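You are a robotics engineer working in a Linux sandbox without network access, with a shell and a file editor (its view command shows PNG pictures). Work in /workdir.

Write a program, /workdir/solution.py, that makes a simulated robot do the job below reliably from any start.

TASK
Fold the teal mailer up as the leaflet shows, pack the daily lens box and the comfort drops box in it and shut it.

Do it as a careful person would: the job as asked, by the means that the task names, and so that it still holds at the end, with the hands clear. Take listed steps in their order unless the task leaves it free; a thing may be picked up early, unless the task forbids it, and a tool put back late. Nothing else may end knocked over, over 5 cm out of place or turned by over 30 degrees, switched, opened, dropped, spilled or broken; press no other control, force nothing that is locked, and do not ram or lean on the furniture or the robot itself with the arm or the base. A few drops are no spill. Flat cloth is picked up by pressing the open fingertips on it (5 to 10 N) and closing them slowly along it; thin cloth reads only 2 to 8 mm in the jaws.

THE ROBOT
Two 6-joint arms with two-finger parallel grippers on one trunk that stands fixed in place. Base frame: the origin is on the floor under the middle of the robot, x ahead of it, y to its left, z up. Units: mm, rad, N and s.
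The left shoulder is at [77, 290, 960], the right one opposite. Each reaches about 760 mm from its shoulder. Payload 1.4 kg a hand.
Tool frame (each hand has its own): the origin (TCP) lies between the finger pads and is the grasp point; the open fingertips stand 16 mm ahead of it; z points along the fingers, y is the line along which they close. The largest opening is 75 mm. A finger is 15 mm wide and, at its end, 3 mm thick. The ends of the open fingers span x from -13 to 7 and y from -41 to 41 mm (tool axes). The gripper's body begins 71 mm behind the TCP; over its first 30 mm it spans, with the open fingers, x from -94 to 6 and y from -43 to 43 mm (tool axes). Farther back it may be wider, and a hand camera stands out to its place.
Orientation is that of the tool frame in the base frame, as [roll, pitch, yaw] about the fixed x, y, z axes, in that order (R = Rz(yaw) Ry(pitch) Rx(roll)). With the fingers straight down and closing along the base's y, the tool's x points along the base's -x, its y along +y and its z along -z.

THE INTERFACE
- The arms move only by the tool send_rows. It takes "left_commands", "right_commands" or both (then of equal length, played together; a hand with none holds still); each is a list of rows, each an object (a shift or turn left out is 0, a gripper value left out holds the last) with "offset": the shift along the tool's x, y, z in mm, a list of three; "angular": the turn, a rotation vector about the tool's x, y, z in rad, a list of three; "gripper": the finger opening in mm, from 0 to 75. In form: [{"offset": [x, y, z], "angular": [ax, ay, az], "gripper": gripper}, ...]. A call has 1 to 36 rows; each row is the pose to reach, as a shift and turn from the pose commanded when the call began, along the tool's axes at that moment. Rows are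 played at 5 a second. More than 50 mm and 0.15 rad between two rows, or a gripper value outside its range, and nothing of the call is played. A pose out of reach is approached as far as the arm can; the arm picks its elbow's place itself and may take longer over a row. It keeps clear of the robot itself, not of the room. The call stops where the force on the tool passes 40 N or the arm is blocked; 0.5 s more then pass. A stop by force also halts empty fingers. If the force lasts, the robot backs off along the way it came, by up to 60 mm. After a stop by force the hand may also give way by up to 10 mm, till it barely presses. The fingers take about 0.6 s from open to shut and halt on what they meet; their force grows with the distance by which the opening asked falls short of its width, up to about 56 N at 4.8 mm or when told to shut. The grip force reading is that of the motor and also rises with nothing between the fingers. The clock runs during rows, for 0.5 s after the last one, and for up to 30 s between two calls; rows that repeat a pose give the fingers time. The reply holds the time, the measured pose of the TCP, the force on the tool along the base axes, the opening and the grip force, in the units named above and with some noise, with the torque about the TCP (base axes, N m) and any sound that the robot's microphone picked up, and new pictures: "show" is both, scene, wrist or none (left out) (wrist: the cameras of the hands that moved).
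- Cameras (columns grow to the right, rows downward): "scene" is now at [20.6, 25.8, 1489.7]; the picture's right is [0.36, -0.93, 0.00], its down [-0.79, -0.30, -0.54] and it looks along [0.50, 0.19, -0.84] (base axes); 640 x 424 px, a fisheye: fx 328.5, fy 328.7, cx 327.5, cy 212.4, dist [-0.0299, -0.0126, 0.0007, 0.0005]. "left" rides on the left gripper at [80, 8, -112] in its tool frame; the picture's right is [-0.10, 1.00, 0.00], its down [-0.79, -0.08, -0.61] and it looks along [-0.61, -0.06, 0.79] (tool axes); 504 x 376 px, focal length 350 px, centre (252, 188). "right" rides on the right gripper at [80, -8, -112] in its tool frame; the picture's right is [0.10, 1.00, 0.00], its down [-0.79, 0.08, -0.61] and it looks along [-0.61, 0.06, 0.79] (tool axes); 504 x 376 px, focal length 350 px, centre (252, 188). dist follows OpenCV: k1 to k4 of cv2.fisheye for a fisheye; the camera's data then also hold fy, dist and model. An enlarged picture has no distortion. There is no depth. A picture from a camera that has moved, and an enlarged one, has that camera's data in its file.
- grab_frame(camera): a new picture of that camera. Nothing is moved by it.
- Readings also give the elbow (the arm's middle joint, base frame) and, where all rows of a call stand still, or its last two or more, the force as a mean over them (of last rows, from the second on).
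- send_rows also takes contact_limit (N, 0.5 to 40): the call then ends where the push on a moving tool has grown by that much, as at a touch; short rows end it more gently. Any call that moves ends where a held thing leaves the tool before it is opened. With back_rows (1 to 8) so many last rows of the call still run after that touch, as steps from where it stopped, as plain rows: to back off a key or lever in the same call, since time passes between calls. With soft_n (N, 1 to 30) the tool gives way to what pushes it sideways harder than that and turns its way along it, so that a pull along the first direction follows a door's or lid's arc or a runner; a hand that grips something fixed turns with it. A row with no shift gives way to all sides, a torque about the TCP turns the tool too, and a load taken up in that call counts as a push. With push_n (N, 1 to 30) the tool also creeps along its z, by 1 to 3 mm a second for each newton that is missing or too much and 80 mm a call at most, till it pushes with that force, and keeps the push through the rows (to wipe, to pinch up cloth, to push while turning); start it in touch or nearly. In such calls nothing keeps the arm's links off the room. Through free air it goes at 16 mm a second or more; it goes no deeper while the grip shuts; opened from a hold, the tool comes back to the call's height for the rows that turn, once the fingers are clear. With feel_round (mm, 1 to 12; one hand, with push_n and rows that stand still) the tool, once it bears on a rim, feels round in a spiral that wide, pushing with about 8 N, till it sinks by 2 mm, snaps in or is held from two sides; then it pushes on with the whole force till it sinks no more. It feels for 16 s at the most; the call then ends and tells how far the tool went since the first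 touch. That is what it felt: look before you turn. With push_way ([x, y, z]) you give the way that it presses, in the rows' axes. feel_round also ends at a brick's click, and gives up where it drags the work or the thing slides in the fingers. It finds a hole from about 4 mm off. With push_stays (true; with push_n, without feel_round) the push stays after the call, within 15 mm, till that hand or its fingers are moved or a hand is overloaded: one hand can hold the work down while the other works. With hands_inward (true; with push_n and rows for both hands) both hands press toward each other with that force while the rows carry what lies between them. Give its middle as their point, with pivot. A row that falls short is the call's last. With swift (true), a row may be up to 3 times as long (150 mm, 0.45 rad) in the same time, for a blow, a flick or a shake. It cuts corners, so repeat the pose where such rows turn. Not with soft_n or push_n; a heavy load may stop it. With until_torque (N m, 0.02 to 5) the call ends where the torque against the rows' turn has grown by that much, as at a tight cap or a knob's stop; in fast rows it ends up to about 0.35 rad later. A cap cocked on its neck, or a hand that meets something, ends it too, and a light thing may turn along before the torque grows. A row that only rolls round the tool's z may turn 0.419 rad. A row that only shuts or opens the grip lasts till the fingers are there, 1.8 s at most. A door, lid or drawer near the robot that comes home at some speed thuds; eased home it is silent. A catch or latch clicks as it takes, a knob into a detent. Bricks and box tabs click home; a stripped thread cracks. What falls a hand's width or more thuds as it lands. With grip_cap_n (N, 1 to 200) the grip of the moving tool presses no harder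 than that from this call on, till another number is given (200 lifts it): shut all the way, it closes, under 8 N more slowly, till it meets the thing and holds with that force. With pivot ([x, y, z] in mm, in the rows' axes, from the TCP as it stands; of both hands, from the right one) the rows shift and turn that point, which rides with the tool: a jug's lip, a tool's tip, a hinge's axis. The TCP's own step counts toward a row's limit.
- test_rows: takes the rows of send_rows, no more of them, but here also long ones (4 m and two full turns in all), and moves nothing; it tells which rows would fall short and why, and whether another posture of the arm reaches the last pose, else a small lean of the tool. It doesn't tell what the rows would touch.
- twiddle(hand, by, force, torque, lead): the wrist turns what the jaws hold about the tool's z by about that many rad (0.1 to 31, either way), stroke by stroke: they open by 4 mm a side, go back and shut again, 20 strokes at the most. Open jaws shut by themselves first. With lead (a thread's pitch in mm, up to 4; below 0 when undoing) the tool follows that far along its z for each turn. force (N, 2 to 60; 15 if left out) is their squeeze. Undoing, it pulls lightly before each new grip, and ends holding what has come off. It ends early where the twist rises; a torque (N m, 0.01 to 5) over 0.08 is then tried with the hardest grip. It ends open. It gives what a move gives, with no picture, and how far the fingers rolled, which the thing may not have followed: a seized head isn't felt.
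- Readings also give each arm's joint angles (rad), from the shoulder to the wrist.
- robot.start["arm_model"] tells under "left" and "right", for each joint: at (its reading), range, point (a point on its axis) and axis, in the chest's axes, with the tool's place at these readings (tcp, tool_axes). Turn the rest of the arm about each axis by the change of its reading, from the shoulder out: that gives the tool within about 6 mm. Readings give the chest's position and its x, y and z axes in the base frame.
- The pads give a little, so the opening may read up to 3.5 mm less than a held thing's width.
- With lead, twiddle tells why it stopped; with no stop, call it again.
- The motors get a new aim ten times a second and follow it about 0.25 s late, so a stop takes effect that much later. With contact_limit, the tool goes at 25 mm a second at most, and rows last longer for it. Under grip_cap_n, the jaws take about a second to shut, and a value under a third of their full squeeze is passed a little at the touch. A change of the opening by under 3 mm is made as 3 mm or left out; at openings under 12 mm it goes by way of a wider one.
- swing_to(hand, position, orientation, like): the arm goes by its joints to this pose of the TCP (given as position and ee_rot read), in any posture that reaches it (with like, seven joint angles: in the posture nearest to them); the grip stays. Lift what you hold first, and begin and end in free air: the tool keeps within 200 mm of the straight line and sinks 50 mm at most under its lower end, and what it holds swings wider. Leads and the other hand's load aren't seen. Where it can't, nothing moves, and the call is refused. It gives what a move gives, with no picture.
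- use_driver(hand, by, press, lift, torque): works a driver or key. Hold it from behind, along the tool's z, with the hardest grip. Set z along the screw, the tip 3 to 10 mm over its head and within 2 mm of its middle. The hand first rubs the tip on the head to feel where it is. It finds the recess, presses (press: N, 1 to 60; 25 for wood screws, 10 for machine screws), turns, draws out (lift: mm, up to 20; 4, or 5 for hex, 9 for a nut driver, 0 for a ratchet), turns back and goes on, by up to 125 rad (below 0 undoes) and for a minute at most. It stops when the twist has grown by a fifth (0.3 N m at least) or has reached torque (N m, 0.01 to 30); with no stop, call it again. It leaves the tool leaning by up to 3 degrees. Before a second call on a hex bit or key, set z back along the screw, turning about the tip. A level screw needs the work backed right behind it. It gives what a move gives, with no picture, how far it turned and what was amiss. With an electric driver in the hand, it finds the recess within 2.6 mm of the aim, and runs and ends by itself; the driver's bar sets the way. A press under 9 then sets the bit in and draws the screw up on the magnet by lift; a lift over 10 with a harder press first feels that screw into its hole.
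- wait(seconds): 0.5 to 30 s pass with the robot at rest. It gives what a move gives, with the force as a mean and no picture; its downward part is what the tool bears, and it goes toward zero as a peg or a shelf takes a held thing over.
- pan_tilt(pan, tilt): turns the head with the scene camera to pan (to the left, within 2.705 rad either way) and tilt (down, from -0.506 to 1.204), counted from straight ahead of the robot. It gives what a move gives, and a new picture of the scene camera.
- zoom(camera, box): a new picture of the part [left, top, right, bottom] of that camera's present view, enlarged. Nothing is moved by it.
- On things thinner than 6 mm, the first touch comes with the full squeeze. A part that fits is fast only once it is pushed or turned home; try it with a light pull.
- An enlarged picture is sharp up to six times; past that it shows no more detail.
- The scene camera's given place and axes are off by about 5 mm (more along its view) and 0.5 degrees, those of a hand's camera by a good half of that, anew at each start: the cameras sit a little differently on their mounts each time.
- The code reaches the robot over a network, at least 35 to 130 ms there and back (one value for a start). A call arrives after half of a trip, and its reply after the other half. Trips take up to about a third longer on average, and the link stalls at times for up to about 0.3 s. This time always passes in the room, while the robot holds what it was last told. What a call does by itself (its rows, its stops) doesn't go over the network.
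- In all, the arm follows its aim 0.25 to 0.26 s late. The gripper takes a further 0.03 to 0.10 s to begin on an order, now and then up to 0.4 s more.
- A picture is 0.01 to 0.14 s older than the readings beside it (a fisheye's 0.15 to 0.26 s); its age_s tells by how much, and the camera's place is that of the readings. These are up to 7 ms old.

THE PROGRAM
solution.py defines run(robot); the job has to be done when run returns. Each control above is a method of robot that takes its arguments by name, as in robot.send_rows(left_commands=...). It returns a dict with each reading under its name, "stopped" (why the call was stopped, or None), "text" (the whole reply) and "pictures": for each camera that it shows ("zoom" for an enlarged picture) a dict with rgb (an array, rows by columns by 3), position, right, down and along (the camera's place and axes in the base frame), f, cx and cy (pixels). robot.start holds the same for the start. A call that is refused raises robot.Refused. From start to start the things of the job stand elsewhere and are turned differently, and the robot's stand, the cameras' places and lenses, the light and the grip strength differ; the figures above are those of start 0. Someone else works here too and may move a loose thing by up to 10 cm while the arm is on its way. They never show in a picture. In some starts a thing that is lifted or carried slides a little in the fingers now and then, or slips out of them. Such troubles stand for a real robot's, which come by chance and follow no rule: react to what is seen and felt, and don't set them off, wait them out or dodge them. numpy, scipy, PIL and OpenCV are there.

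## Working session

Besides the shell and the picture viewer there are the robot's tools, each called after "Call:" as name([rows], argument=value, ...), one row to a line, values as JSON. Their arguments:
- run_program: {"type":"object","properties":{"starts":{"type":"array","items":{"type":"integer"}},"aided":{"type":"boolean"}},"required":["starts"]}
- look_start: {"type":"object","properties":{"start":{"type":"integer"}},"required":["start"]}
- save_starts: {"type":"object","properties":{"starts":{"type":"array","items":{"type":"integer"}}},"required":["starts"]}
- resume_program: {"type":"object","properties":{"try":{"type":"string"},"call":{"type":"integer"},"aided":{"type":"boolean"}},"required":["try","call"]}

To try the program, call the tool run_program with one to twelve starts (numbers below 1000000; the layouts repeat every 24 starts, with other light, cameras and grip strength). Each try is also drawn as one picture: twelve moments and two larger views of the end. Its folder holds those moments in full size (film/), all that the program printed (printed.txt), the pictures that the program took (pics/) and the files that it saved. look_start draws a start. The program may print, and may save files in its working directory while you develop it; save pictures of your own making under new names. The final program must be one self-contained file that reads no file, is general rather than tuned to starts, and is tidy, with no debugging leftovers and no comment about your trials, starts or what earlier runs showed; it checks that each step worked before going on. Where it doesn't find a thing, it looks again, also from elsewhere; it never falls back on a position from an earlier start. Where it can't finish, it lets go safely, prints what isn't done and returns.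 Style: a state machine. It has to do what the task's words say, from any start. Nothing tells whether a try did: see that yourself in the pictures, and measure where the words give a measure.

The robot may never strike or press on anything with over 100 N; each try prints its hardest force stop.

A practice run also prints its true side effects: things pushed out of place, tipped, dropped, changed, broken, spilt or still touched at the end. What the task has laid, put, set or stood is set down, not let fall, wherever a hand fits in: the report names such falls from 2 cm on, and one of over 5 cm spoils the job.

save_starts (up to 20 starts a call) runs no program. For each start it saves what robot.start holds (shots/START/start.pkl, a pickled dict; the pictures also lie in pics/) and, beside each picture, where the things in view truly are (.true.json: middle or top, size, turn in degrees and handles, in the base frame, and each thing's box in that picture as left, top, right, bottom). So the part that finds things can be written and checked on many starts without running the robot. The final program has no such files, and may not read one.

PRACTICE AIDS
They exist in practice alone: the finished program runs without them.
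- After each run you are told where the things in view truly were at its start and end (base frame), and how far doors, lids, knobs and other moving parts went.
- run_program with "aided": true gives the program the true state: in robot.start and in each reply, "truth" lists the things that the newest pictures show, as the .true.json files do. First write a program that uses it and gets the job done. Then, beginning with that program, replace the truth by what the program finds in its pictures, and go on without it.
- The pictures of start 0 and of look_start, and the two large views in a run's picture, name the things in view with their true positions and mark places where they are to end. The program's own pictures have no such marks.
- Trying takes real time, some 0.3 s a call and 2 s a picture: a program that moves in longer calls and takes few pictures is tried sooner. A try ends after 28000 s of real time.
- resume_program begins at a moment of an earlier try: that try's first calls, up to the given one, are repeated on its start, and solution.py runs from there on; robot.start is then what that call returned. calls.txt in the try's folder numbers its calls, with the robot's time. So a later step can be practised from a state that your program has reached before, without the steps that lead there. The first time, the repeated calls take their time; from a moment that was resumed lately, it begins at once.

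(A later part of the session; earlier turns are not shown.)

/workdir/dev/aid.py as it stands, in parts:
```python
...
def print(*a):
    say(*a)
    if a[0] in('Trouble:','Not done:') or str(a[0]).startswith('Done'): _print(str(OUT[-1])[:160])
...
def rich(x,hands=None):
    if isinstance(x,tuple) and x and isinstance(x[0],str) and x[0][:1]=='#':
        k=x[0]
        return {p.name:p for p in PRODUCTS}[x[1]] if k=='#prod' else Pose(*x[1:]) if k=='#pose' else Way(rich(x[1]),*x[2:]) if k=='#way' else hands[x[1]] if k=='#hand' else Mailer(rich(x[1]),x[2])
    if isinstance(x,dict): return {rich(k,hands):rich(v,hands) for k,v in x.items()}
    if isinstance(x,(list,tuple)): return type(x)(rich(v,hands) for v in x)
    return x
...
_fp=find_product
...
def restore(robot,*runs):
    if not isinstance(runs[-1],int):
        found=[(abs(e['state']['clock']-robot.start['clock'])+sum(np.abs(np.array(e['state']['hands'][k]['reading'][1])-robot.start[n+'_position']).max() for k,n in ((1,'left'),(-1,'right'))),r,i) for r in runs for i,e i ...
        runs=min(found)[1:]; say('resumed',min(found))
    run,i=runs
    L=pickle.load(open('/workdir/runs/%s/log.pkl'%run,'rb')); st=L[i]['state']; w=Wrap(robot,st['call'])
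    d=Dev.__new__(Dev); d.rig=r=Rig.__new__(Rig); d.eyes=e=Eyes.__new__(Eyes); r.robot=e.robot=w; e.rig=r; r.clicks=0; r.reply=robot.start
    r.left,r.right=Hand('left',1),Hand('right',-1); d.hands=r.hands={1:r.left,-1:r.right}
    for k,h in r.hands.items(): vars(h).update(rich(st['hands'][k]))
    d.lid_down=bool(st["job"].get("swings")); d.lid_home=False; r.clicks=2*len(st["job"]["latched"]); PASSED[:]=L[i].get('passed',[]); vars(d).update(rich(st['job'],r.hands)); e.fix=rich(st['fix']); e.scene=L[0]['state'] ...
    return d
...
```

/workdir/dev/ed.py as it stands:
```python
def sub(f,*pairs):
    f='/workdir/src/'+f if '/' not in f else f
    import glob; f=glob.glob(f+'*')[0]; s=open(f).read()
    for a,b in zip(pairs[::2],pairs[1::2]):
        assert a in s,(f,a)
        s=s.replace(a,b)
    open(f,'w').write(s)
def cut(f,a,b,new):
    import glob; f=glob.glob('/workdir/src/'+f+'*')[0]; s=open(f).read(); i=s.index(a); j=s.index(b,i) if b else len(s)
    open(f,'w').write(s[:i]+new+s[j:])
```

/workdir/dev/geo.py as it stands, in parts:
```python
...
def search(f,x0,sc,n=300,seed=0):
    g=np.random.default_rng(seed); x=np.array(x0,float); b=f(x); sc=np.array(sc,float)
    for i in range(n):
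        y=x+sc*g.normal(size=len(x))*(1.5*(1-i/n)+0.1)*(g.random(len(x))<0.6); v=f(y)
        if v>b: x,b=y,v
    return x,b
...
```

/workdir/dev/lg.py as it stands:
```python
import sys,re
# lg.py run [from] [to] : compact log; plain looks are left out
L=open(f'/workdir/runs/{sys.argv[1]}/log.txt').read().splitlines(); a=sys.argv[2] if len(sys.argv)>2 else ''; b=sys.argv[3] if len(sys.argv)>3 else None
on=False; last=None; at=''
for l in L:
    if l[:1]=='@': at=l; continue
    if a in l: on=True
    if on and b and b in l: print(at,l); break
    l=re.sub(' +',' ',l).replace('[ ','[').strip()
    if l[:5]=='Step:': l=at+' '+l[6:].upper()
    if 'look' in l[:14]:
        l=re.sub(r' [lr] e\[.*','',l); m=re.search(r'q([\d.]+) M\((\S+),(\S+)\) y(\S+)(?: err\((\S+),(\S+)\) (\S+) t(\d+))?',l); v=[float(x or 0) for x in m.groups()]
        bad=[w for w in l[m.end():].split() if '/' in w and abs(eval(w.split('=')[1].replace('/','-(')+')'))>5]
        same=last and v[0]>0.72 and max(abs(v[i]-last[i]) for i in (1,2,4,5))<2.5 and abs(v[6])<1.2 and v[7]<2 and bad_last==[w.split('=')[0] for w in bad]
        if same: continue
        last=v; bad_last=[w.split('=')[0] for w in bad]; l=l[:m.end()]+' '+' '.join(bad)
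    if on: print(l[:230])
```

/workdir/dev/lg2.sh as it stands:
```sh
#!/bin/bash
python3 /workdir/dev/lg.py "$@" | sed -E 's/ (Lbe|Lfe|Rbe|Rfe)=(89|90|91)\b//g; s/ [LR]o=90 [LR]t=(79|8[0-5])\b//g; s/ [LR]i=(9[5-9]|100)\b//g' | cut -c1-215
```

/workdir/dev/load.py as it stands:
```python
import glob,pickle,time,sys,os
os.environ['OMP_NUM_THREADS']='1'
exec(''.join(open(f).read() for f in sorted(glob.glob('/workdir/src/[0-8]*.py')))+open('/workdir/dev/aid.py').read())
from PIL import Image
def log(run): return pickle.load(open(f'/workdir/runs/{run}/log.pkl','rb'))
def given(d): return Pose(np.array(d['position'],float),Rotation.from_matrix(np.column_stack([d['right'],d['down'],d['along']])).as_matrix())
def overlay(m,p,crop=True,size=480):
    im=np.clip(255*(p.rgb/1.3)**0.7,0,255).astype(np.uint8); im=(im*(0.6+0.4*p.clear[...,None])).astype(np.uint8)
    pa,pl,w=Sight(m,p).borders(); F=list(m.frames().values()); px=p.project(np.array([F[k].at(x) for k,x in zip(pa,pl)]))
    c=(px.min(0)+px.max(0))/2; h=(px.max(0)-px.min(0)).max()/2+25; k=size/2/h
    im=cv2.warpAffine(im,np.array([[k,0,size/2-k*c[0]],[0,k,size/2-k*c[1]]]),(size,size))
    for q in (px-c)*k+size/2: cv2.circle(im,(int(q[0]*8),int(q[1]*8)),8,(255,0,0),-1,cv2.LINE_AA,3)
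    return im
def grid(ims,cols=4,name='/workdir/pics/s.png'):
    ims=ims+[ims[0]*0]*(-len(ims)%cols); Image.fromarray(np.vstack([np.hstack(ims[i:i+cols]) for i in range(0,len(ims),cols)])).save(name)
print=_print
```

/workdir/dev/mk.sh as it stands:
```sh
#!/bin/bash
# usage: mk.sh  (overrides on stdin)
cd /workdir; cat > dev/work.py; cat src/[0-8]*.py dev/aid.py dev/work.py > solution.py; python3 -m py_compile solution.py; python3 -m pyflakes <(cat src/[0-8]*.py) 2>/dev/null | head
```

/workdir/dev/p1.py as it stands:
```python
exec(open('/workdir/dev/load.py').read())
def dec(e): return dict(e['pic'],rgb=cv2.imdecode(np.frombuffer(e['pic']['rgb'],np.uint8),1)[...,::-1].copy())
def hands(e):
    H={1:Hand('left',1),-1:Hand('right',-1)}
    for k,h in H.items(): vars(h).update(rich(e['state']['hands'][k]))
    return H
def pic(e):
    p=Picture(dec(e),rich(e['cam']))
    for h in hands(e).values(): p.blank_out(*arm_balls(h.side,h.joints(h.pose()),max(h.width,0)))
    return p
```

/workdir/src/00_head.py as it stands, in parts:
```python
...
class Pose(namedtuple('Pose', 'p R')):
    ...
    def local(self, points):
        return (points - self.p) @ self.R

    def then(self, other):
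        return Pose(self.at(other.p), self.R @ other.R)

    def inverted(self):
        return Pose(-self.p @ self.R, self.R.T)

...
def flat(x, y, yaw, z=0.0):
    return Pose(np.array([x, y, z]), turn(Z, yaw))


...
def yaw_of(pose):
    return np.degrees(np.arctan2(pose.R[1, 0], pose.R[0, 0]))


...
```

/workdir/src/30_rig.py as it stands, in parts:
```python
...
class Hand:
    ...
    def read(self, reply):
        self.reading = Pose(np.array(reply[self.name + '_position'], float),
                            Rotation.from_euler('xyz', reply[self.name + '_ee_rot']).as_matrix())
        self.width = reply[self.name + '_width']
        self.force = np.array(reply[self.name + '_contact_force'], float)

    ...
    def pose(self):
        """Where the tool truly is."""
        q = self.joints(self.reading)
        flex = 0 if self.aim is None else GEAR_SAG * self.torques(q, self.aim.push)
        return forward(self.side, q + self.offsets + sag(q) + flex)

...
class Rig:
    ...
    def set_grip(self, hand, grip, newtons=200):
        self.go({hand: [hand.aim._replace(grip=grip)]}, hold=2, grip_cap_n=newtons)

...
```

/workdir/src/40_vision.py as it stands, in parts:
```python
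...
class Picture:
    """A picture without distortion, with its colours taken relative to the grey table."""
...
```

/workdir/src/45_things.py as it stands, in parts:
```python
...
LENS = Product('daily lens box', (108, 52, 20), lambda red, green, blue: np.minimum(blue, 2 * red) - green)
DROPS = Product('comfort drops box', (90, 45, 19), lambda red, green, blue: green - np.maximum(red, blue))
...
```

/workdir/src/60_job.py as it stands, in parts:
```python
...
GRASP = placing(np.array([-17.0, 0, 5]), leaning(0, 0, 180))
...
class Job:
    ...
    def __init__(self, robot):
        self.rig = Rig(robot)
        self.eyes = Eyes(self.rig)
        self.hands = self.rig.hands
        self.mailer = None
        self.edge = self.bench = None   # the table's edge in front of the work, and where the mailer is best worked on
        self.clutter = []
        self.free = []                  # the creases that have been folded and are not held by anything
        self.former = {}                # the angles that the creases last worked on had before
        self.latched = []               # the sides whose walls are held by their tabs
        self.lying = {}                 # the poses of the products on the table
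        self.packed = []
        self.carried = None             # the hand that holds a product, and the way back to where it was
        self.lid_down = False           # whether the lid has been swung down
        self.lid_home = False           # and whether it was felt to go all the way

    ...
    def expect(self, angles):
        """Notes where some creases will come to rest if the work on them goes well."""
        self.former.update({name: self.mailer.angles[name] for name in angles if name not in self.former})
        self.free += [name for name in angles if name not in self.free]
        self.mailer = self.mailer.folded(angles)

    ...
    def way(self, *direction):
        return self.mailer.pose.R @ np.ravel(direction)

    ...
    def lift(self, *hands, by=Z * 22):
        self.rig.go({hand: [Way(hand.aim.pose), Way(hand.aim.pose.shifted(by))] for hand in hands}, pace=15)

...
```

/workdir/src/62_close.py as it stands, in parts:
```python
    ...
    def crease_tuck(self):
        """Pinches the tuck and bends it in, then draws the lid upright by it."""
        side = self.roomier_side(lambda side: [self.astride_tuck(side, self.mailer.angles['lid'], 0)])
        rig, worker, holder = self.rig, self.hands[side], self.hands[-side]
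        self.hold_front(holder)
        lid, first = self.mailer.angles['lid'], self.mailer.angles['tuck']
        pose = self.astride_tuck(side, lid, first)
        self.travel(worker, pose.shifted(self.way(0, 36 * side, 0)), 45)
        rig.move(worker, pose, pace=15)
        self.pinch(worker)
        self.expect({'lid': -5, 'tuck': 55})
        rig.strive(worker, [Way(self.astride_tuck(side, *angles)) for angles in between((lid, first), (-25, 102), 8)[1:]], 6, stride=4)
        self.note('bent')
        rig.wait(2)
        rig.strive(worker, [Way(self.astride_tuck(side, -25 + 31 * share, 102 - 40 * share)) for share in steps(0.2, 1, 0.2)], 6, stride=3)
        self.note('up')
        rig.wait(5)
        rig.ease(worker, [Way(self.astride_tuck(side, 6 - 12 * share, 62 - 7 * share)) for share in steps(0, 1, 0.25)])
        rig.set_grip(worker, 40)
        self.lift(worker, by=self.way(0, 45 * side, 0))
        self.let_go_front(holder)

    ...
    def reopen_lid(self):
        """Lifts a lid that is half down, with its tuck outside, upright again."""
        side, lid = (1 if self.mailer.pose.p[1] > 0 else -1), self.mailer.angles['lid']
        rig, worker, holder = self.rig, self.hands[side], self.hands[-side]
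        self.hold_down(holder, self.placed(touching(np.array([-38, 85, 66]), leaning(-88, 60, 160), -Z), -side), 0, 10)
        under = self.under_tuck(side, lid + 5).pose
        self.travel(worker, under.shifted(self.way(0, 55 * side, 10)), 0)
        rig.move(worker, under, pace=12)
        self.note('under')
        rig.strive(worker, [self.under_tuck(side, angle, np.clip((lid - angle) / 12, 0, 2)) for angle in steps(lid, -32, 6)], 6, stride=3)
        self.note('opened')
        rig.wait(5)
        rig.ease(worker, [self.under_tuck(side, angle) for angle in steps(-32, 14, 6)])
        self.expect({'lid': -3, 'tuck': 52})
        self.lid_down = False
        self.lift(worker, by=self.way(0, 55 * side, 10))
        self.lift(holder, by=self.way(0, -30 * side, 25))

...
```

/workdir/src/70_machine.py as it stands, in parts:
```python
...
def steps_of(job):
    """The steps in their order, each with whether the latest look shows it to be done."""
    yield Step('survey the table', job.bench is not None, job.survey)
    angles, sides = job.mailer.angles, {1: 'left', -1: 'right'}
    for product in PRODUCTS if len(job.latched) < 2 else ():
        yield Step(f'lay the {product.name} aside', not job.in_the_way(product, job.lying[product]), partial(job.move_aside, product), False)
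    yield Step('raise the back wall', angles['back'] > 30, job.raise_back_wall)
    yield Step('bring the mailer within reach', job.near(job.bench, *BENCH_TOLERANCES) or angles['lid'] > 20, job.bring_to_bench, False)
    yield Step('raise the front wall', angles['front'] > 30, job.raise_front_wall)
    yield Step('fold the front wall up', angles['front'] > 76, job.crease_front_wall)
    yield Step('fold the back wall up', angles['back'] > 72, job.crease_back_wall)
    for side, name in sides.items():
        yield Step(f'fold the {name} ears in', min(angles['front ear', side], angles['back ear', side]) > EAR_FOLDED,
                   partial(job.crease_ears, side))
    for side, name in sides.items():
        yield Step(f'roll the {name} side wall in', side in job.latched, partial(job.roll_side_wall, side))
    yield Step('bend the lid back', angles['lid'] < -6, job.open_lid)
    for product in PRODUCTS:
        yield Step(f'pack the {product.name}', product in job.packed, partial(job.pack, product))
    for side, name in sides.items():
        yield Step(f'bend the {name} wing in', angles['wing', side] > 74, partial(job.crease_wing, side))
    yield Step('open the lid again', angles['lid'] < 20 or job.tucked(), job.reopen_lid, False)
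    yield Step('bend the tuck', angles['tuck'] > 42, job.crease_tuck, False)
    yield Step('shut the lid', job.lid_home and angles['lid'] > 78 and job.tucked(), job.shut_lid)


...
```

View /workdir/runs/067_start1/film.png

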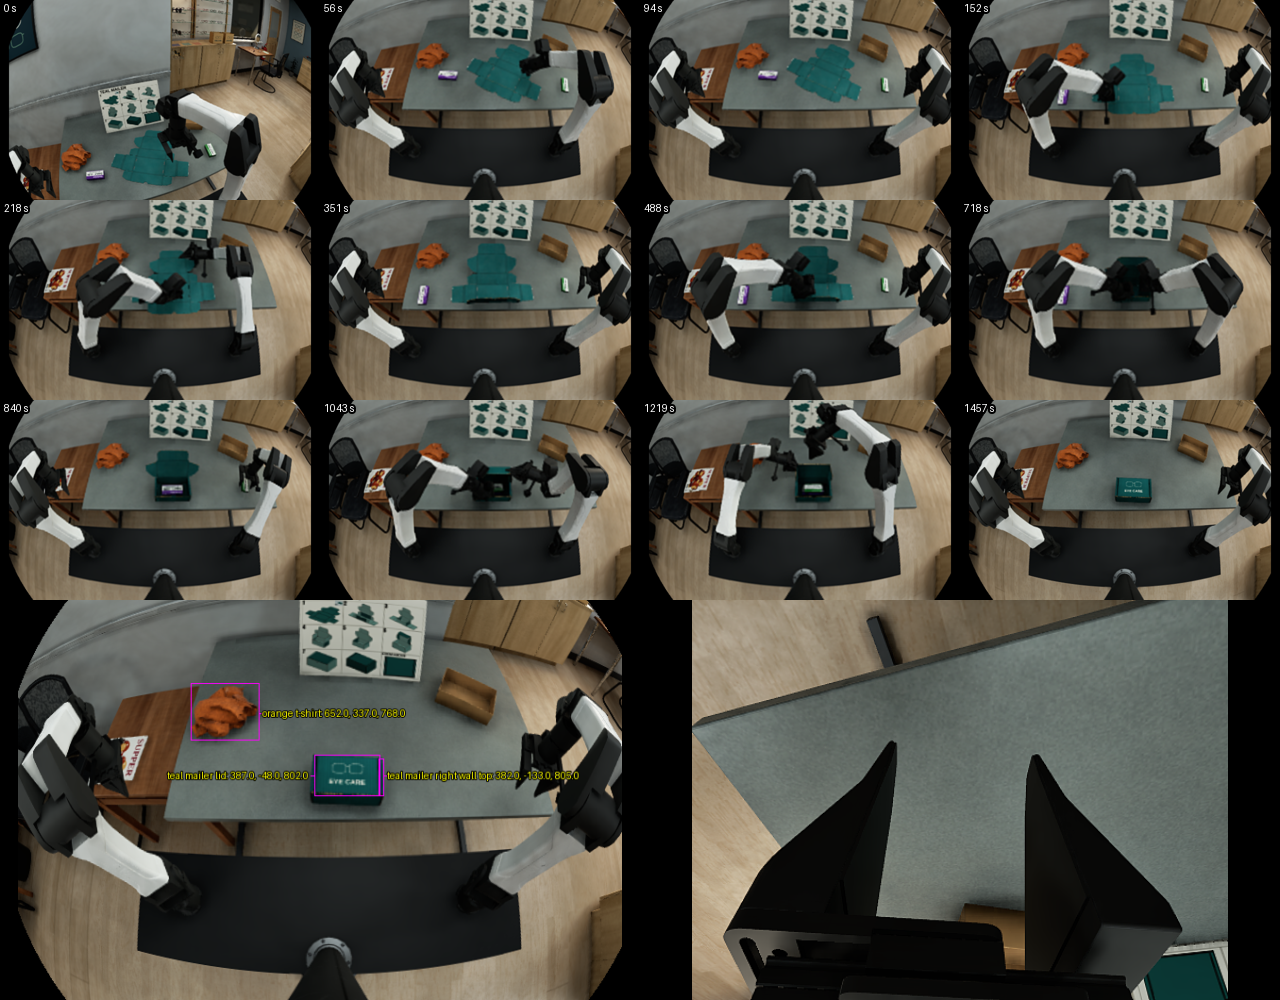

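```bash
cd /workdir && python3 - <<'E'
import glob,re
for f in sorted(glob.glob('runs/06[0-7]_start*/log.txt')):
    L=open(f).read().splitlines(); out=[]
    for l in L:
        m=re.search(r'\] (up|bent|10,68|26,66|34,68|38,92|42,116|58,118|in): M\((\d+).*',l)
        if m and 'tuck=' in l:
            lid=re.search(r'lid=(-?\d+)',l); out.append('%s:%s/%s'%(m[1].split(',')[0],lid[1] if lid else 0,re.search(r'tuck=(\d+)',l)[1]))
        if 'Step: shut' in l: out.append('|')
    # rest before the swing
    i=[k for k,l in enumerate(L) if 'Step: shut' in l]
    if i:
        r=[l for l in L[:i[0]] if 'look' in l]
        print(f[5:16],re.findall(r'(?:lid|tuck)=\S+',r[-1]) if r else '',' '.join(out)[:150])
E
```

```text
062_start0/ ['lid=-11', 'tuck=58/56'] bent:-18/99 up:4/63 | 10:13/62 26:22/80 34:28/82 38:40/90 in:74/60 | in:76/60
063_start0/  | 10:13/61 26:22/80 34:28/84 38:41/91 42:44/123 58:59/125 in:70/104
064_start10 ['lid=-8', 'tuck=56'] bent:-20/99 up:6/60 | 10:14/60 26:29/64 34:39/66 38:38/97 42:40/123 58:58/122 in:71/104
064_start2/ ['lid=-11', 'tuck=56'] bent:-21/100 up:4/62 | 10:13/56 26:28/63 34:39/64 38:41/89 42:44/123 58:54/127 in:72/103
064_start4/ ['lid=-12', 'tuck=56'] bent:-21/99 up:3/64 | 10:14/55 26:28/63 34:36/68 38:39/90 42:41/124 58:57/124 in:71/103
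064_start7/ ['lid=-12', 'tuck=57'] bent:-17/98 up:4/64 | 10:14/57 26:30/63 34:38/64 38:39/93 42:39/126 58:60/127 in:70/104
064_start8/ ['lid=-12', 'tuck=58'] bent:-21/100 up:3/63 | 10:12/60 26:28/64 34:37/66 38:40/90 42:44/122 58:57/127 in:68/104
064_start9/ ['lid=-10', 'tuck=55/54'] bent:-20/98 up:4/62 | 10:14/55 26:28/63 34:39/64 38:39/93 42:43/125 58:56/126 in:68/104 | in:87/92
065_start0/ ['lid=-8', 'tuck=56'] bent:-18/98 up:5/62 | 10:13/63 26:26/73 34:27/85 38:29/111 42:41/121 58:60/110 in:73/102
065_start1/ ['lid=-8', 'tuck=55/54'] bent:-18/98 up:5/62 | 10:14/59 26:30/64 34:37/67 | |
065_start11 ['lid=-11', 'tuck=56/55'] bent:-17/98 up:4/64 | 10:14/58 26:28/70 34:32/76 38:40/94 42:42/124 58:59/126 in:73/102
065_start5/ ['lid=-10', 'tuck=56/55'] bent:-18/99 up:4/63 | 10:11/62 26:26/75 34:27/83 38:39/94 42:42/122 58:56/125 in:72/103
065_start6/ ['lid=-11', 'tuck=46'] bent:-18/98 up:4/63 | 10:14/56 26:30/64 34:39/64 38:40/91 42:46/125 58:57/129 in:73/102
066_start1/ ['lid=-11', 'tuck=57/55'] bent:-18/98 up:4/63 | 10:14/59 26:30/65 34:38/66 in:74/55 | |
066_start10 ['lid=-10', 'tuck=57/55'] bent:-18/98 up:5/62 | 10:13/61 26:22/78 34:30/85 38:37/96 42:41/123 58:57/126 in:67/105 | |
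066_start3/ ['lid=-12', 'tuck=58'] bent:-19/99 up:4/64 | 10:13/61 26:30/65 34:36/67 38:40/94 42:46/122 58:58/127 in:74/102 | |
066_start9/ ['lid=-12', 'tuck=55/54'] bent:-21/98 up:3/63 | 10:14/54 26:25/68 34:39/67 in:74/54 | |
067_start1/ ['lid=-9', 'tuck=46/44'] | 10:18/50 26:31/60 34:40/60 38:56/61 42:61/55 | 10:17/51 26:30/59 34:40/61 38:45/84 42:40/125 58:60/126 in:73/102
```

```bash
cd /workdir && python3 - <<'E'
exec(open('/workdir/dev/ed.py').read())
sub('60','''        self.lid_down = False           # whether''','''        self.tuck_set = False           # whether the tuck has been bent since the lid was last lifted by it
        self.lid_down = False           # whether''')
sub('62','''        self.lid_down = False
''','''        self.lid_down = self.tuck_set = False
''',"self.expect({'lid': -3, 'tuck': 52})","self.expect({'lid': -5, 'tuck': 47})",
'''        rig.set_grip(worker, 40)
        self.lift(worker, by=self.way(0, 45 * side, 0))
''','''        self.tuck_set = True
        rig.set_grip(worker, 40)
        self.lift(worker, by=self.way(0, 45 * side, 0))
''')
sub('70',"angles['tuck'] > 42, job.crease_tuck","job.tuck_set and angles['tuck'] > 42, job.crease_tuck")
sub('/workdir/dev/aid.py','d.lid_home=False;','d.lid_home=False; d.tuck_set=st["job"]["mailer"][2]["tuck"]>42;')
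E
(cat dev/inject.py; echo "TRIES_A_STEP=3; RESUME=('066_start0',); ACTIVE[:]=['drop3d','miss']") | dev/mk.sh; python3 dev/mock2.py 0 2>&1 | tail -3
```

```text
0 18 steps 789 s; cpu 8 ['Done: the mailer is folded, packed and shut.'] ['Done: the mailer is folded, packed and shut.'] {}
```

Call:
resume_program(try="066_start0", call=627, aided=true)

```text
start 0: the program ran to its end; ended at 1509 s after 1147 calls; force stops 0; side effects: none; picture: runs/068_start0/film.png
truly, at the start (base frame, mm): teal mailer middle [461.0, -58.0, 741.0], turned -86.0 degrees; daily lens box middle [450.0, 282.0, 750.0], turned 140.0 degrees; teal mailer inside top [465.0, -57.0, 743.0], turned -86.0 degrees; comfort drops box middle [468.0, -362.0, 749.0], turned -164.0 degrees; teal mailer left front ear middle [370.0, 45.0, 741.0], turned to -0.0 degrees (shut 90.0, open 0.0); teal mailer left inner wall middle [448.0, 131.0, 741.0], turned to 0.0 degrees (shut 90.0, open 0.0); teal mailer left wall top middle [450.0, 97.0, 741.0], turned to 0.0 degrees (shut 90.0, open 0.0); teal mailer left outer wall middle [453.0, 62.0, 741.0], turned to -0.0 degrees (shut 90.0, open 0.0); teal mailer front wall middle [376.0, -63.0, 741.0], turned to 0.0 degrees (shut 90.0, open 0.0); teal mailer left back ear middle [537.0, 56.0, 741.0], turned to 0.0 degrees (shut 90.0, open 0.0); mailing box middle [617.0, -518.0, 770.0], turned 155.0 degrees; teal mailer back wall middle [546.0, -52.0, 741.0], turned to -0.0 degrees (shut 90.0, open 0.0); teal mailer right front ear middle [384.0, -172.0, 741.0], turned to -0.0 degrees (shut 90.0, open 0.0); teal mailer left lid wing middle [623.0, 53.0, 741.0], turned to 0.0 degrees (shut 90.0, open 0.0); teal mailer right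 inner wall middle [473.0, -246.0, 741.0], turned to 0.0 degrees (shut 90.0, open 0.0); teal mailer right outer wall middle [469.0, -177.0, 741.0], turned to -0.0 degrees (shut 90.0, open 0.0)
truly, at the end (base frame, mm): teal mailer middle [379.0, -51.0, 741.0], turned -90.0 degrees; teal mailer right wall top middle [379.0, -136.0, 805.0], turned to 84.1 degrees (shut 90.0, open 0.0); teal mailer right front ear middle [349.0, -136.0, 772.0], turned to 89.5 degrees (shut 90.0, open 0.0); teal mailer right outer wall middle [379.0, -140.0, 773.0], turned to 89.6 degrees (shut 90.0, open 0.0); teal mailer right inner wall middle [379.0, -133.0, 774.0], turned to 95.2 degrees (shut 90.0, open 0.0); teal mailer right lid wing middle [380.0, -129.0, 779.0], turned to 89.1 degrees (shut 90.0, open 0.0); mailing box middle [617.0, -518.0, 770.0], turned 155.0 degrees; orange t-shirt middle [652.0, 387.0, 768.0], its own corners (two of the hem, then the upper outer ends) [[589.0, 405.0, 742.0], [618.0, 318.0, 742.0], [648.0, 291.0, 741.0], [608.0, 469.0, 741.0]], the middle of its top edge [752.0, 366.0, 742.0], 20% lying open; teal mailer lid middle [380.0, -51.0, 802.0], turned to 91.5 degrees (shut 90.0, open 0.0)
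truly, parts that move: teal mailer left front ear turns from 90 (shut) to 0 (open) degrees: -0 at the start, -27.9 to 152.8 on the way, 89.5 at the end; teal mailer left inner wall turns from 90 (shut) to 0 (open) degrees: 0 at the start, 0 to 108.2 on the way, 96.2 at the end; teal mailer left wall top turns from 90 (shut) to 0 (open) degrees: 0 at the start, 0 to 99.1 on the way, 83.1 at the end; teal mailer left outer wall turns from 90 (shut) to 0 (open) degrees: -0 at the start, -0 to 90.4 on the way, 89.6 at the end; teal mailer front wall turns from 90 (shut) to 0 (open) degrees: 0 at the start, -3.7 to 147.1 on the way, 89.4 at the end; teal mailer left back ear turns from 90 (shut) to 0 (open) degrees: 0 at the start, -1.2 to 149.9 on the way, 89.5 at the end; teal mailer back wall turns from 90 (shut) to 0 (open) degrees: -0 at the start, -0.6 to 104.3 on the way, 91 at the end; teal mailer right front ear turns from 90 (shut) to 0 (open) degrees: -0 at the start, -27.9 to 152.9 on the way, 89.5 at the end
Trouble: the mailer has been moved
Trouble: the tuck went down outside the front wall
Done: the mailer is folded, packed and shut.
```

```bash
cd /workdir; python3 dev/lg.py 068_start0 'pack the daily' | sed -E 's/ (Lbe|Lfe|Rbe|Rfe)=(89|90|91)\b//g; s/ [LR]o=90//g; s/ [LR]t=(79|8[0-5])\b//g; s/ [LR]i=(9[5-9]|100)\b//g; s/ \| .*//' | grep -v "^\. " | cut -c1-150; grep -E "shut:|250:|STOP|SOUND" runs/068_start0/log.txt | cut -c1-220
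```

```text
@919 [42] t=799.9 PACK THE DAILY LENS BOX
[44] find daily (372,336) y180 true (370,333,750) y-180 t0
[45] find daily (374,336) y180 true (370,333,750) y-180 t0
[47] grip [-1.4 -0.4] y180 true [-6 -3 11] t0 l e[2 1 -1] F[-1 -1 3] w51.3
[48] grip [-1.7 -0.4] y180 true [-7 -3 10] t0 l e[3 1 -2] F[0 -1 -3] w51.3
[49] grip [-1.6 -0.1] y179 true [-6 -1 11] t0 l e[0 -1 -1] F[-2 1 1] w51.3
[50] grip [-1.5 -0.6] y180 true [-3 -5 9] t1 l e[-2 0 0] F[3 -1 -2] w51.3
FAULT drop3d
[51] dropped: M(391,-49,741) y3 t0 back=89 front=89 lid=-16
[52] grip none true [-32 -4 -34] t52 l e[3 -2 -1] F[-3 5 0] w51.0
[53] look q0.26 M(407,-64) y3 err(2,69) -1.2 t0 
[54] look1 q0.87 M(411,-132) y4 err(6,1) 0.2 t0 
from [('pack', 1802), ('confirm', 1167)]
Trouble: the mailer has been moved
at l e[0 0 0] F[-4 5 0] w51.0
[55] trouble: M(405,-133,741) y4 t0 back=90 front=89 lid=-16
[58] find daily none true (322,336,750) y180 t0
[59] find daily (329,336) y179 true (322,336,750) y180 t0
@986 [61] t=852.3 BRING THE MAILER WITHIN REACH
[63] look q0.84 M(387,-51) y-0 err(7,0) -0.4 t0 
[64] find daily none true (322,336,750) y180 t0
@1014 [67] t=877.8 PACK THE DAILY LENS BOX
[69] find daily (325,338) y179 true (322,336,750) y180 t0
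[72] grip [1.2 -0.2] y-180 true [-4 -1 11] t0 l e[2 -1 -1] F[-2 0 1] w51.3
[73] grip [0.9 -0.5] y-179 true [-5 -3 11] t0 l e[3 0 0] F[0 0 -3] w51.3
[74] grip [0.9 -0.1] y-179 true [-4 0 11] t0 l e[1 -3 0] F[-3 1 0] w51.3
[75] grip [1.1 -0.4] y-180 true [0 -4 11] t0 l e[-1 -2 -1] F[4 -2 -2] w51.3
[76] grip [1. -0.3] y-179 true [-1 -6 10] t1 l e[3 -6 -1] F[-4 4 -1] w51.3
[78] find daily (392,-52) y90 true (386,-52,831) y91 t1
[79] grip [1.2 -0.4] y-179 true [1 -6 8] t1 l e[-1 1 -1] F[4 -6 0] w51.3
[80] grip [3.3 -0.2] y-179 true [0 -4 8] t1 l e[-1 2 1] F[0 0 0] w51.3
[81] over: M(380,-51,741) y0 t0 back=90 front=89 lid=-16
[82] look q0.82 M(392,-52) y0 err(6,0) 0.1 t0 
[83] find daily (396,-49) y90 true (390,-48,753) y91 t0
@1074 [84] t=921.7 PACK THE COMFORT DROPS BOX
[86] find comfo (376,-434) y180 true (378,-433,749) y-180 t0
[87] find comfo (378,-434) y180 true (378,-433,749) y-180 t0
[89] grip [0.4 -0.2] y180 true [0 1 9] t0 r e[0 0 1] F[-2 2 1] w43.8
[90] grip [0.6 -0.2] y180 true [-1 1 8] t0 r e[0 0 0] F[-1 0 -2] w43.8
[91] grip [0.4 -0.2] y180 true [-2 0 9] t1 r e[-3 1 1] F[-2 -1 0] w43.8
[92] grip [-0.1 -0.2] y180 true [0 4 9] t1 r e[-2 2 -1] F[3 1 0] w43.8
[93] grip [-0.1 0.2] y-180 true [0 6 8] t0 r e[-1 2 1] F[-4 -3 -1] w43.8
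[95] find comfo (394,-51) y-89 true (390,-53,832) y-90 t1
[96] grip [0.4 0.3] y-180 true [-1 5 6] t1 r e[-2 0 1] F[4 3 -1] w43.8
[97] grip [0.8 0.1] y180 true [1 3 7] t1 r e[-4 -5 1] F[-1 0 1] w43.8
[98] over: M(386,-52,741) y0 t0 back=90 front=89 lid=-16
[100] find comfo (397,-54) y-90 true (391,-54,772) y-90 t0
@1136 [101] t=965.8 BEND THE LEFT WING IN
[103] look q0.82 M(395,-53) y-0 err(7,-0) -0.4 t3 
[104] over: M(394,-58,742) y-4 t0 Lw=138 front=87 lid=-21
[105] look q0.81 M(400,-55) y-2 err(6,-0) 0.3 t0 
@1197 [106] t=1023.9 BEND THE RIGHT WING IN
[108] look q0.75 M(403,-54) y-1 err(7,0) -0.1 t2 
[109] over: M(401,-50,742) y2 t0 Rw=140 front=87 lid=-20
@1256 [111] t=1080.9 BRING THE MAILER WITHIN REACH
[113] look q0.85 M(386,-51) y-1 err(6,0) -0.6 t0 
@1279 [114] t=1102.6 BEND THE TUCK
[116] look q0.86 M(388,-50) y0 err(7,0) 0.1 t2 
[117] bent: M(382,-50,741) y0 t0 Rw=82 back=86 front=87 lid=-19 tuck=100
[118] up: M(382,-50,742) y0 t0 Lw=81 Rw=82 back=91 front=87 lid=3 tuck=65
@1348 [120] t=1164.1 SHUT THE LID
FAULT miss
[121] look q0.89 M(390,-47) y0 err(7,1) 0.1 t0 
[123] 10,68: M(383,-48,741) y0 t0 Lw=81 Rw=82 back=91 front=89 lid=13 tuck=60
[124] 26,66: M(382,-48,741) y0 t0 Lw=82 Rw=82 back=91 front=89 lid=22 tuck=79
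[125] 34,68: M(381,-48,743) y1 t1 Lw=85 Rw=85 back=91 front=89 lid=26 tuck=85
[126] 38,72: M(381,-48,741) y1 t0 Lw=87 Rw=87 back=91 front=89 lid=34 tuck=85
[127] 42,72: M(381,-48,741) y1 t0 Lw=88 Rw=88 back=91 front=89 lid=38 tuck=84
[128] 46,72: M(381,-48,741) y1 t0 Lw=88 Rw=88 back=91 front=89 lid=43 tuck=84
[129] 58,72: M(383,-48,741) y0 t0 Lw=88 Rw=88 back=91 front=89 lid=58 tuck=80
[130] 67,72: M(384,-48,741) y0 t0 Lw=89 Rw=89 back=91 front=89 lid=68 tuck=75
[131] look q0.32 M(378,-48) y-0 err(-9,-0) -0.1 t0 tuck=104/57
[132] look1 q0.30 M(378,-48) y-0 err(-9,0) -0.2 t0 tuck=104/57
[133] in: M(387,-48,741) y0 t0 Lw=89 Rw=89 back=91 front=89 lid=74 tuck=57
[134] rim 1.00: M(387,-48,741) y0 t0 Lw=89 Rw=89 back=91 front=89 lid=74 tuck=57
from [('shut_lid', 1958)]
Trouble: the tuck went down outside the front wall
at l e[3 -1 3] F[1 0 -1] w0.0 r e[-4 1 -1] F[-4 -1 1] w54.3
[135] trouble: M(388,-47,741) y0 t0 Lw=88 Rw=88 back=91 front=89 lid=47 tuck=63
[136] look q0.72 M(394,-47) y-0 err(6,0) -0.5 t0 
[139] side q0.92 lid=43/44 tuck=56/57 [-4. -1. -1.]
@1488 [141] t=1256.8 OPEN THE LID AGAIN
[143] under: M(388,-47,741) y0 t0 Lw=88 Rw=88 tuck=57
[144] opened: M(392,-45,747) y2 t3 Lw=81 Rw=82 back=89 front=90 lid=-19 tuck=44
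[145] look q0.77 M(408,-41) y8 err(7,-0) -0.5 t0 Rw=88/82
@1535 [146] t=1300.9 BRING THE MAILER WITHIN REACH
[147] look q0.76 M(407,-42) y7 err(6,-1) -0.6 t0 lid=-10/-4 Rw=88/82
[148] look q0.76 M(383,-51) y0 err(7,-0) -0.7 t0 Rw=88/82
@1560 [149] t=1324.6 BEND THE TUCK
[150] look q0.81 M(383,-51) y1 err(7,0) -0.5 t0 Lw=88/81
[151] look q0.80 M(385,-49) y1 err(7,1) 0.6 t2 Lw=88/81
[152] bent: M(378,-50,741) y1 t0 Lw=81 Rw=82 back=89 front=87 lid=-18 tuck=96
[153] up: M(378,-50,743) y1 t2 Lw=81 Rw=82 back=90 front=89 lid=8 tuck=58
[154] look q0.78 M(384,-50) y0 err(6,-0) -0.5 t0 Rw=88/82
@1621 [155] t=1381.8 SHUT THE LID
[156] look q0.76 M(385,-50) y0 err(7,-0) -0.6 t0 Lw=88/81 Rw=88/82
[158] 10,68: M(377,-50,741) y1 t0 Lw=81 Rw=82 back=90 front=89 lid=16 tuck=57
[159] 26,66: M(377,-50,741) y1 t0 Lw=86 Rw=86 back=91 front=89 lid=29 tuck=62
[160] 34,68: M(377,-50,741) y1 t0 Lw=88 Rw=88 back=91 front=89 lid=38 tuck=63
[161] 38,92: M(382,-50,741) y0 t0 Lw=88 Rw=88 back=91 front=89 lid=42 tuck=86
[162] look q0.80 M(388,-50) y-0 err(6,0) -0.3 t0 tuck=92/86
[163] 42,116: M(382,-48,741) y-1 t0 Lw=88 Rw=88 back=91 front=89 lid=40 tuck=126
[165] 46,118: M(383,-49,741) y-1 t0 Lw=88 Rw=88 back=91 front=89 lid=49 tuck=122
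[166] look q0.75 M(389,-49) y-1 err(6,-0) -0.1 t0 
[167] 58,118: M(382,-50,741) y-1 t0 Lw=88 Rw=88 back=91 front=89 lid=59 tuck=125
[168] look q0.82 M(386,-50) y-1 err(4,-0) -0.0 t0 tuck=118/125
STOP stopped in row 2 (right hand): the held thing left the tool; the comma
[169] 67,108: M(379,-54,741) y0 t0 Lw=89 Rw=89 back=91 front=89 lid=69 tuck=117
[170] look q0.75 M(384,-55) y-1 err(5,-1) -0.6 t0 tuck=108/117
[171] look q0.79 M(385,-54) y-0 err(9,-0) -1.4 t0 
[172] in: M(376,-54,741) y1 t0 Lw=89 Rw=89 back=91 front=89 lid=72 tuck=103
[173] rim -1.00: M(376,-54,741) y1 t0 Lw=89 Rw=89 back=91 front=89 lid=72 tuck=103
[174] pressed: M(379,-51,741) y0 t0 Lw=89 Rw=89 back=91 front=89 lid=92 tuck=88
[175] look q0.86 M(385,-51) y-0 err(6,-0) -0.2 t0 
[176] side q0.93 lid=84/92 tuck=82/88 [-4. 0. -1.]
[177] look q0.73 M(385,-51) y-0 err(6,-0) -0.1 t0 lid=84/92
Done: the mailer is folded, packed and shut.
end t=1508.8
  [10] 250: M(388,-49,742) y1 t0 Lbe=90 Lfe=90 Li=54 Lo=90 Lt=99 Rbe=89 Rfe=85 Rw=2 back=89 | l e[-2 -4  0] F[-1 -1  3] w29.7 r e[-2 -1 -1] F[-6 -2 23] w2.1 P[  0   0 -16]
  [11] shut: M(389,-49,741) y1 t0 Lbe=90 Lfe=90 Li=108 Lo=90 Lt=72 Rbe=89 Rfe=84 Rw=2 back=88 | l e[ 2 -1  1] F[-1  1  4] w8.4 r e[-1  0  0] F[-5 -1 22] w2.1 P[  0   0 -16]
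  SOUND ['heard: click, click']
  [24] 250: M(390,-48,742) y3 t0 Lbe=90 Lfe=90 Li=98 Lo=90 Lt=81 Rbe=90 Rfe=90 Ri=56 Ro=90 Rt=99 back=88 front=88 | l e[-1  3 -3] F[ 0  0 25] w2.1 P[  0   0 -20] r e[-2  3 -1] F[0 1 3] w30.6
  [25] shut: M(391,-47,742) y4 t0 Lbe=90 Lfe=90 Li=98 Lo=90 Lt=81 Rbe=90 Rfe=90 Ri=110 Ro=90 Rt=70 back=86 front=87 | l e[ 0  3 -3] F[-1  0 25] w2.1 P[  0   0 -20] r e[3 1 1] F[-1  1  5] w8.4
  SOUND ['heard: click, click']
  STOP stopped in row 2 (right hand): the held thing left the tool; the comma
```

```bash
cd /workdir && python3 - <<'E'
import glob,re
import numpy as np
n=0
for f in sorted(glob.glob('runs/06[4-8]_start*/log.txt')):
    for l in open(f):
        m=re.search(r'\] grip (none|\[ *(\S+) +(\S+) *\] y(-?\d+))(.*?)( [lr] e|$)',l)
        if m:
            n+=1
            if m[1]=='none': print(f,l[:100].strip()); continue
            y=(float(m[4])+90)%180-90; d=np.hypot(float(m[2]),float(m[3]))
            if d>5 or abs(y)>3: print(f,l[:100].strip())
print(n)
E
```

```text
runs/064_start10/log.txt [138] grip none true [ 2 -1  8] t1 l e[-2  2  1] F[-2  0  1] w51.1
runs/064_start4/log.txt [154] grip none true [-6  1  2] t7 l e[0 0 1] F[0 0 0] w51.0
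runs/064_start6/log.txt [121] grip none true [-6  8  8] t1 l e[-1  0  1] F[0 0 1] w51.1
runs/064_start8/log.txt [146] grip none true [ 9 -3 10] t1 l e[-2  2  1] F[-1  0  1] w51.2
runs/064_start9/log.txt [144] grip none true [ -6 -15   9] t1 l e[-2  3  1] F[0 0 0] w51.1
runs/065_start0/log.txt [15] grip [-3.6 -6. ] y170 true [-6 -4  9] t0 l e[ 1 -2  0] F[ 1  0 -2] w51.0
runs/065_start0/log.txt [132] grip [ 6.2 -0.5] y179 true [ 0 -2 14] t0 l e[-4 -1 -4] F[1 0 0] w51.0
runs/065_start0/log.txt [133] grip [ 5.9 -0.6] y179 true [-2 -1 14] t0 l e[ 1 -1 -3] F[ 1 -1 -2] w51.0
runs/065_start0/log.txt [134] grip [ 5.5 -5.2] y173 true [ 0  0 15] t0 l e[-1 -1 -1] F[-3  2  1] w51.0
runs/065_start0/log.txt [135] grip [ 5.6 -0.3] y179 true [ 4 -4 13] t1 l e[-5 -2 -3] F[ 1 -2 -2] w51.0
runs/065_start0/log.txt [137] grip none true [ 23  -6 -32] t51 l e[ 0 -2 -2] F[-5  4 -1] w51.0
runs/065_start3/log.txt [159] grip none true [ 3 20  9] t1 l e[-3  3  0] F[0 1 0] w51.1
runs/065_start6/log.txt [116] grip none true [-1  3  8] t3 l e[-1 -2 -1] F[-3  3 -1] w51.3
runs/065_start6/log.txt [119] grip none true [-1  5  6] t3 l e[-1  0 -2] F[-1  1 -2] w51.3
runs/065_start6/log.txt [120] grip none true [0 6 7] t3 l e[-3  2 -1] F[0 1 1] w51.3
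runs/066_start0/log.txt [14] grip [-1.3 -5.8] y170 true [-3 -3  9] t0 l e[1 0 1] F[0 1 4] w51.0
runs/066_start0/log.txt [15] grip [-1.8 -5.8] y170 true [-3 -4  8] t0 l e[2 0 1] F[ 0  0 -3] w51.0
runs/066_start1/log.txt [134] grip [ 5.7 -1. ] y-179 true [-6  4 11] t1 l e[-2  1  1] F[1 0 0] w51.0
runs/066_start10/log.txt [133] grip none true [1 0 9] t1 l e[-3  2  1] F[0 0 1] w51.1
runs/066_start3/log.txt [144] grip none true [ 4 19  9] t1 l e[-3  5  0] F[0 0 0] w51.1
runs/066_start9/log.txt [150] grip none true [ -5 -13  10] t1 l e[-2  2  1] F[-1  1  0] w51.4
runs/068_start0/log.txt [52] grip none true [-32  -4 -34] t52 l e[ 3 -2 -1] F[-3  5  0] w51.0
351
```

```bash
cd /workdir && grep -n -B3 -A4 "not where it was" runs/066_start9/log.txt | cut -c1-170; cat > /tmp/a.py <<'E'
exec(open('/workdir/dev/p1.py').read())
ims=[]
for run in ('064_start10','064_start4','064_start6','064_start8','065_start3','065_start6','066_start10','066_start3','066_start9','068_start0'):
    L=log(run); k=0
    for i,e in enumerate(L):
        if e['tag']=='choose': k=0
        if e['tag']!='grip': continue
        k+=1
        st=e['state']; H=hands(e); h=H[st['job']['carried'][0][1]]; prod=LENS if h.width>47 else DROPS
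        P=h.pose().then(GRASP.inverted()); p=Picture(dec(e),rich(e['cam']))
        r=_fp(prod,p,P.p[2])
        if r is None:
            rs=[_fp(prod,p,P.p[2],flat(*P.p[:2],yaw_of(P)+a,P.p[2])) for a in (0,180)]
            print(run,i,k,'z%.0f'%(P.p[2]-740),[None if r is None else np.round(P.local(r.p)[:2],1) for r in rs])
            ims.append(cv2.resize(dec(e)['rgb'],(378,282)))
grid(ims[:12],4)
E
python3 /tmp/a.py
```

```text
127-  [129] find daily (354,434) y0 true (337,433,750) y1 t0
128-  [130] find daily (359,514) y-6 true (339,511,750) y-5 t0
129-  from [('pack', 1791), ('pick_up', 1731), ('under_hand', 1718)]
130:Trouble: the daily lens box is not where it was
131-  at l e[-1  0  1] F[ 0 -1 -1] w75.0
132-  [131] trouble: M(374,50,741) y2 t0 Lbe=90 Lfe=90 Li=97 Lo=90 Lt=82 Lw=-3 back=89 front=89 lid=-17 | l e[-1  0  1] F[ 0 -1 -1] w75.0
133-  [132] look q0.78 M(392,47) y2 err(18,-3) -0.1 t0 lid=-22/-17 l e[1 1 1] F[ 0 -1 -2] w75.0
134-  [133] look q0.77 M(392,47) y2 err(18,-3) -0.1 t0 lid=-22 
064_start10 138 7 z20 [None, None]
064_start4 154 7 z20 [None, None]
064_start6 121 7 z20 [None, None]
064_start8 146 7 z20 [None, None]
065_start3 159 7 z19 [None, None]
065_start6 116 5 z84 [None, None]
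065_start6 119 6 z83 [None, None]
065_start6 120 7 z18 [None, None]
066_start10 133 7 z19 [None, None]
066_start3 144 7 z19 [None, None]
066_start9 150 7 z20 [None, None]
068_start0 52 5 z84 [None, None]
```

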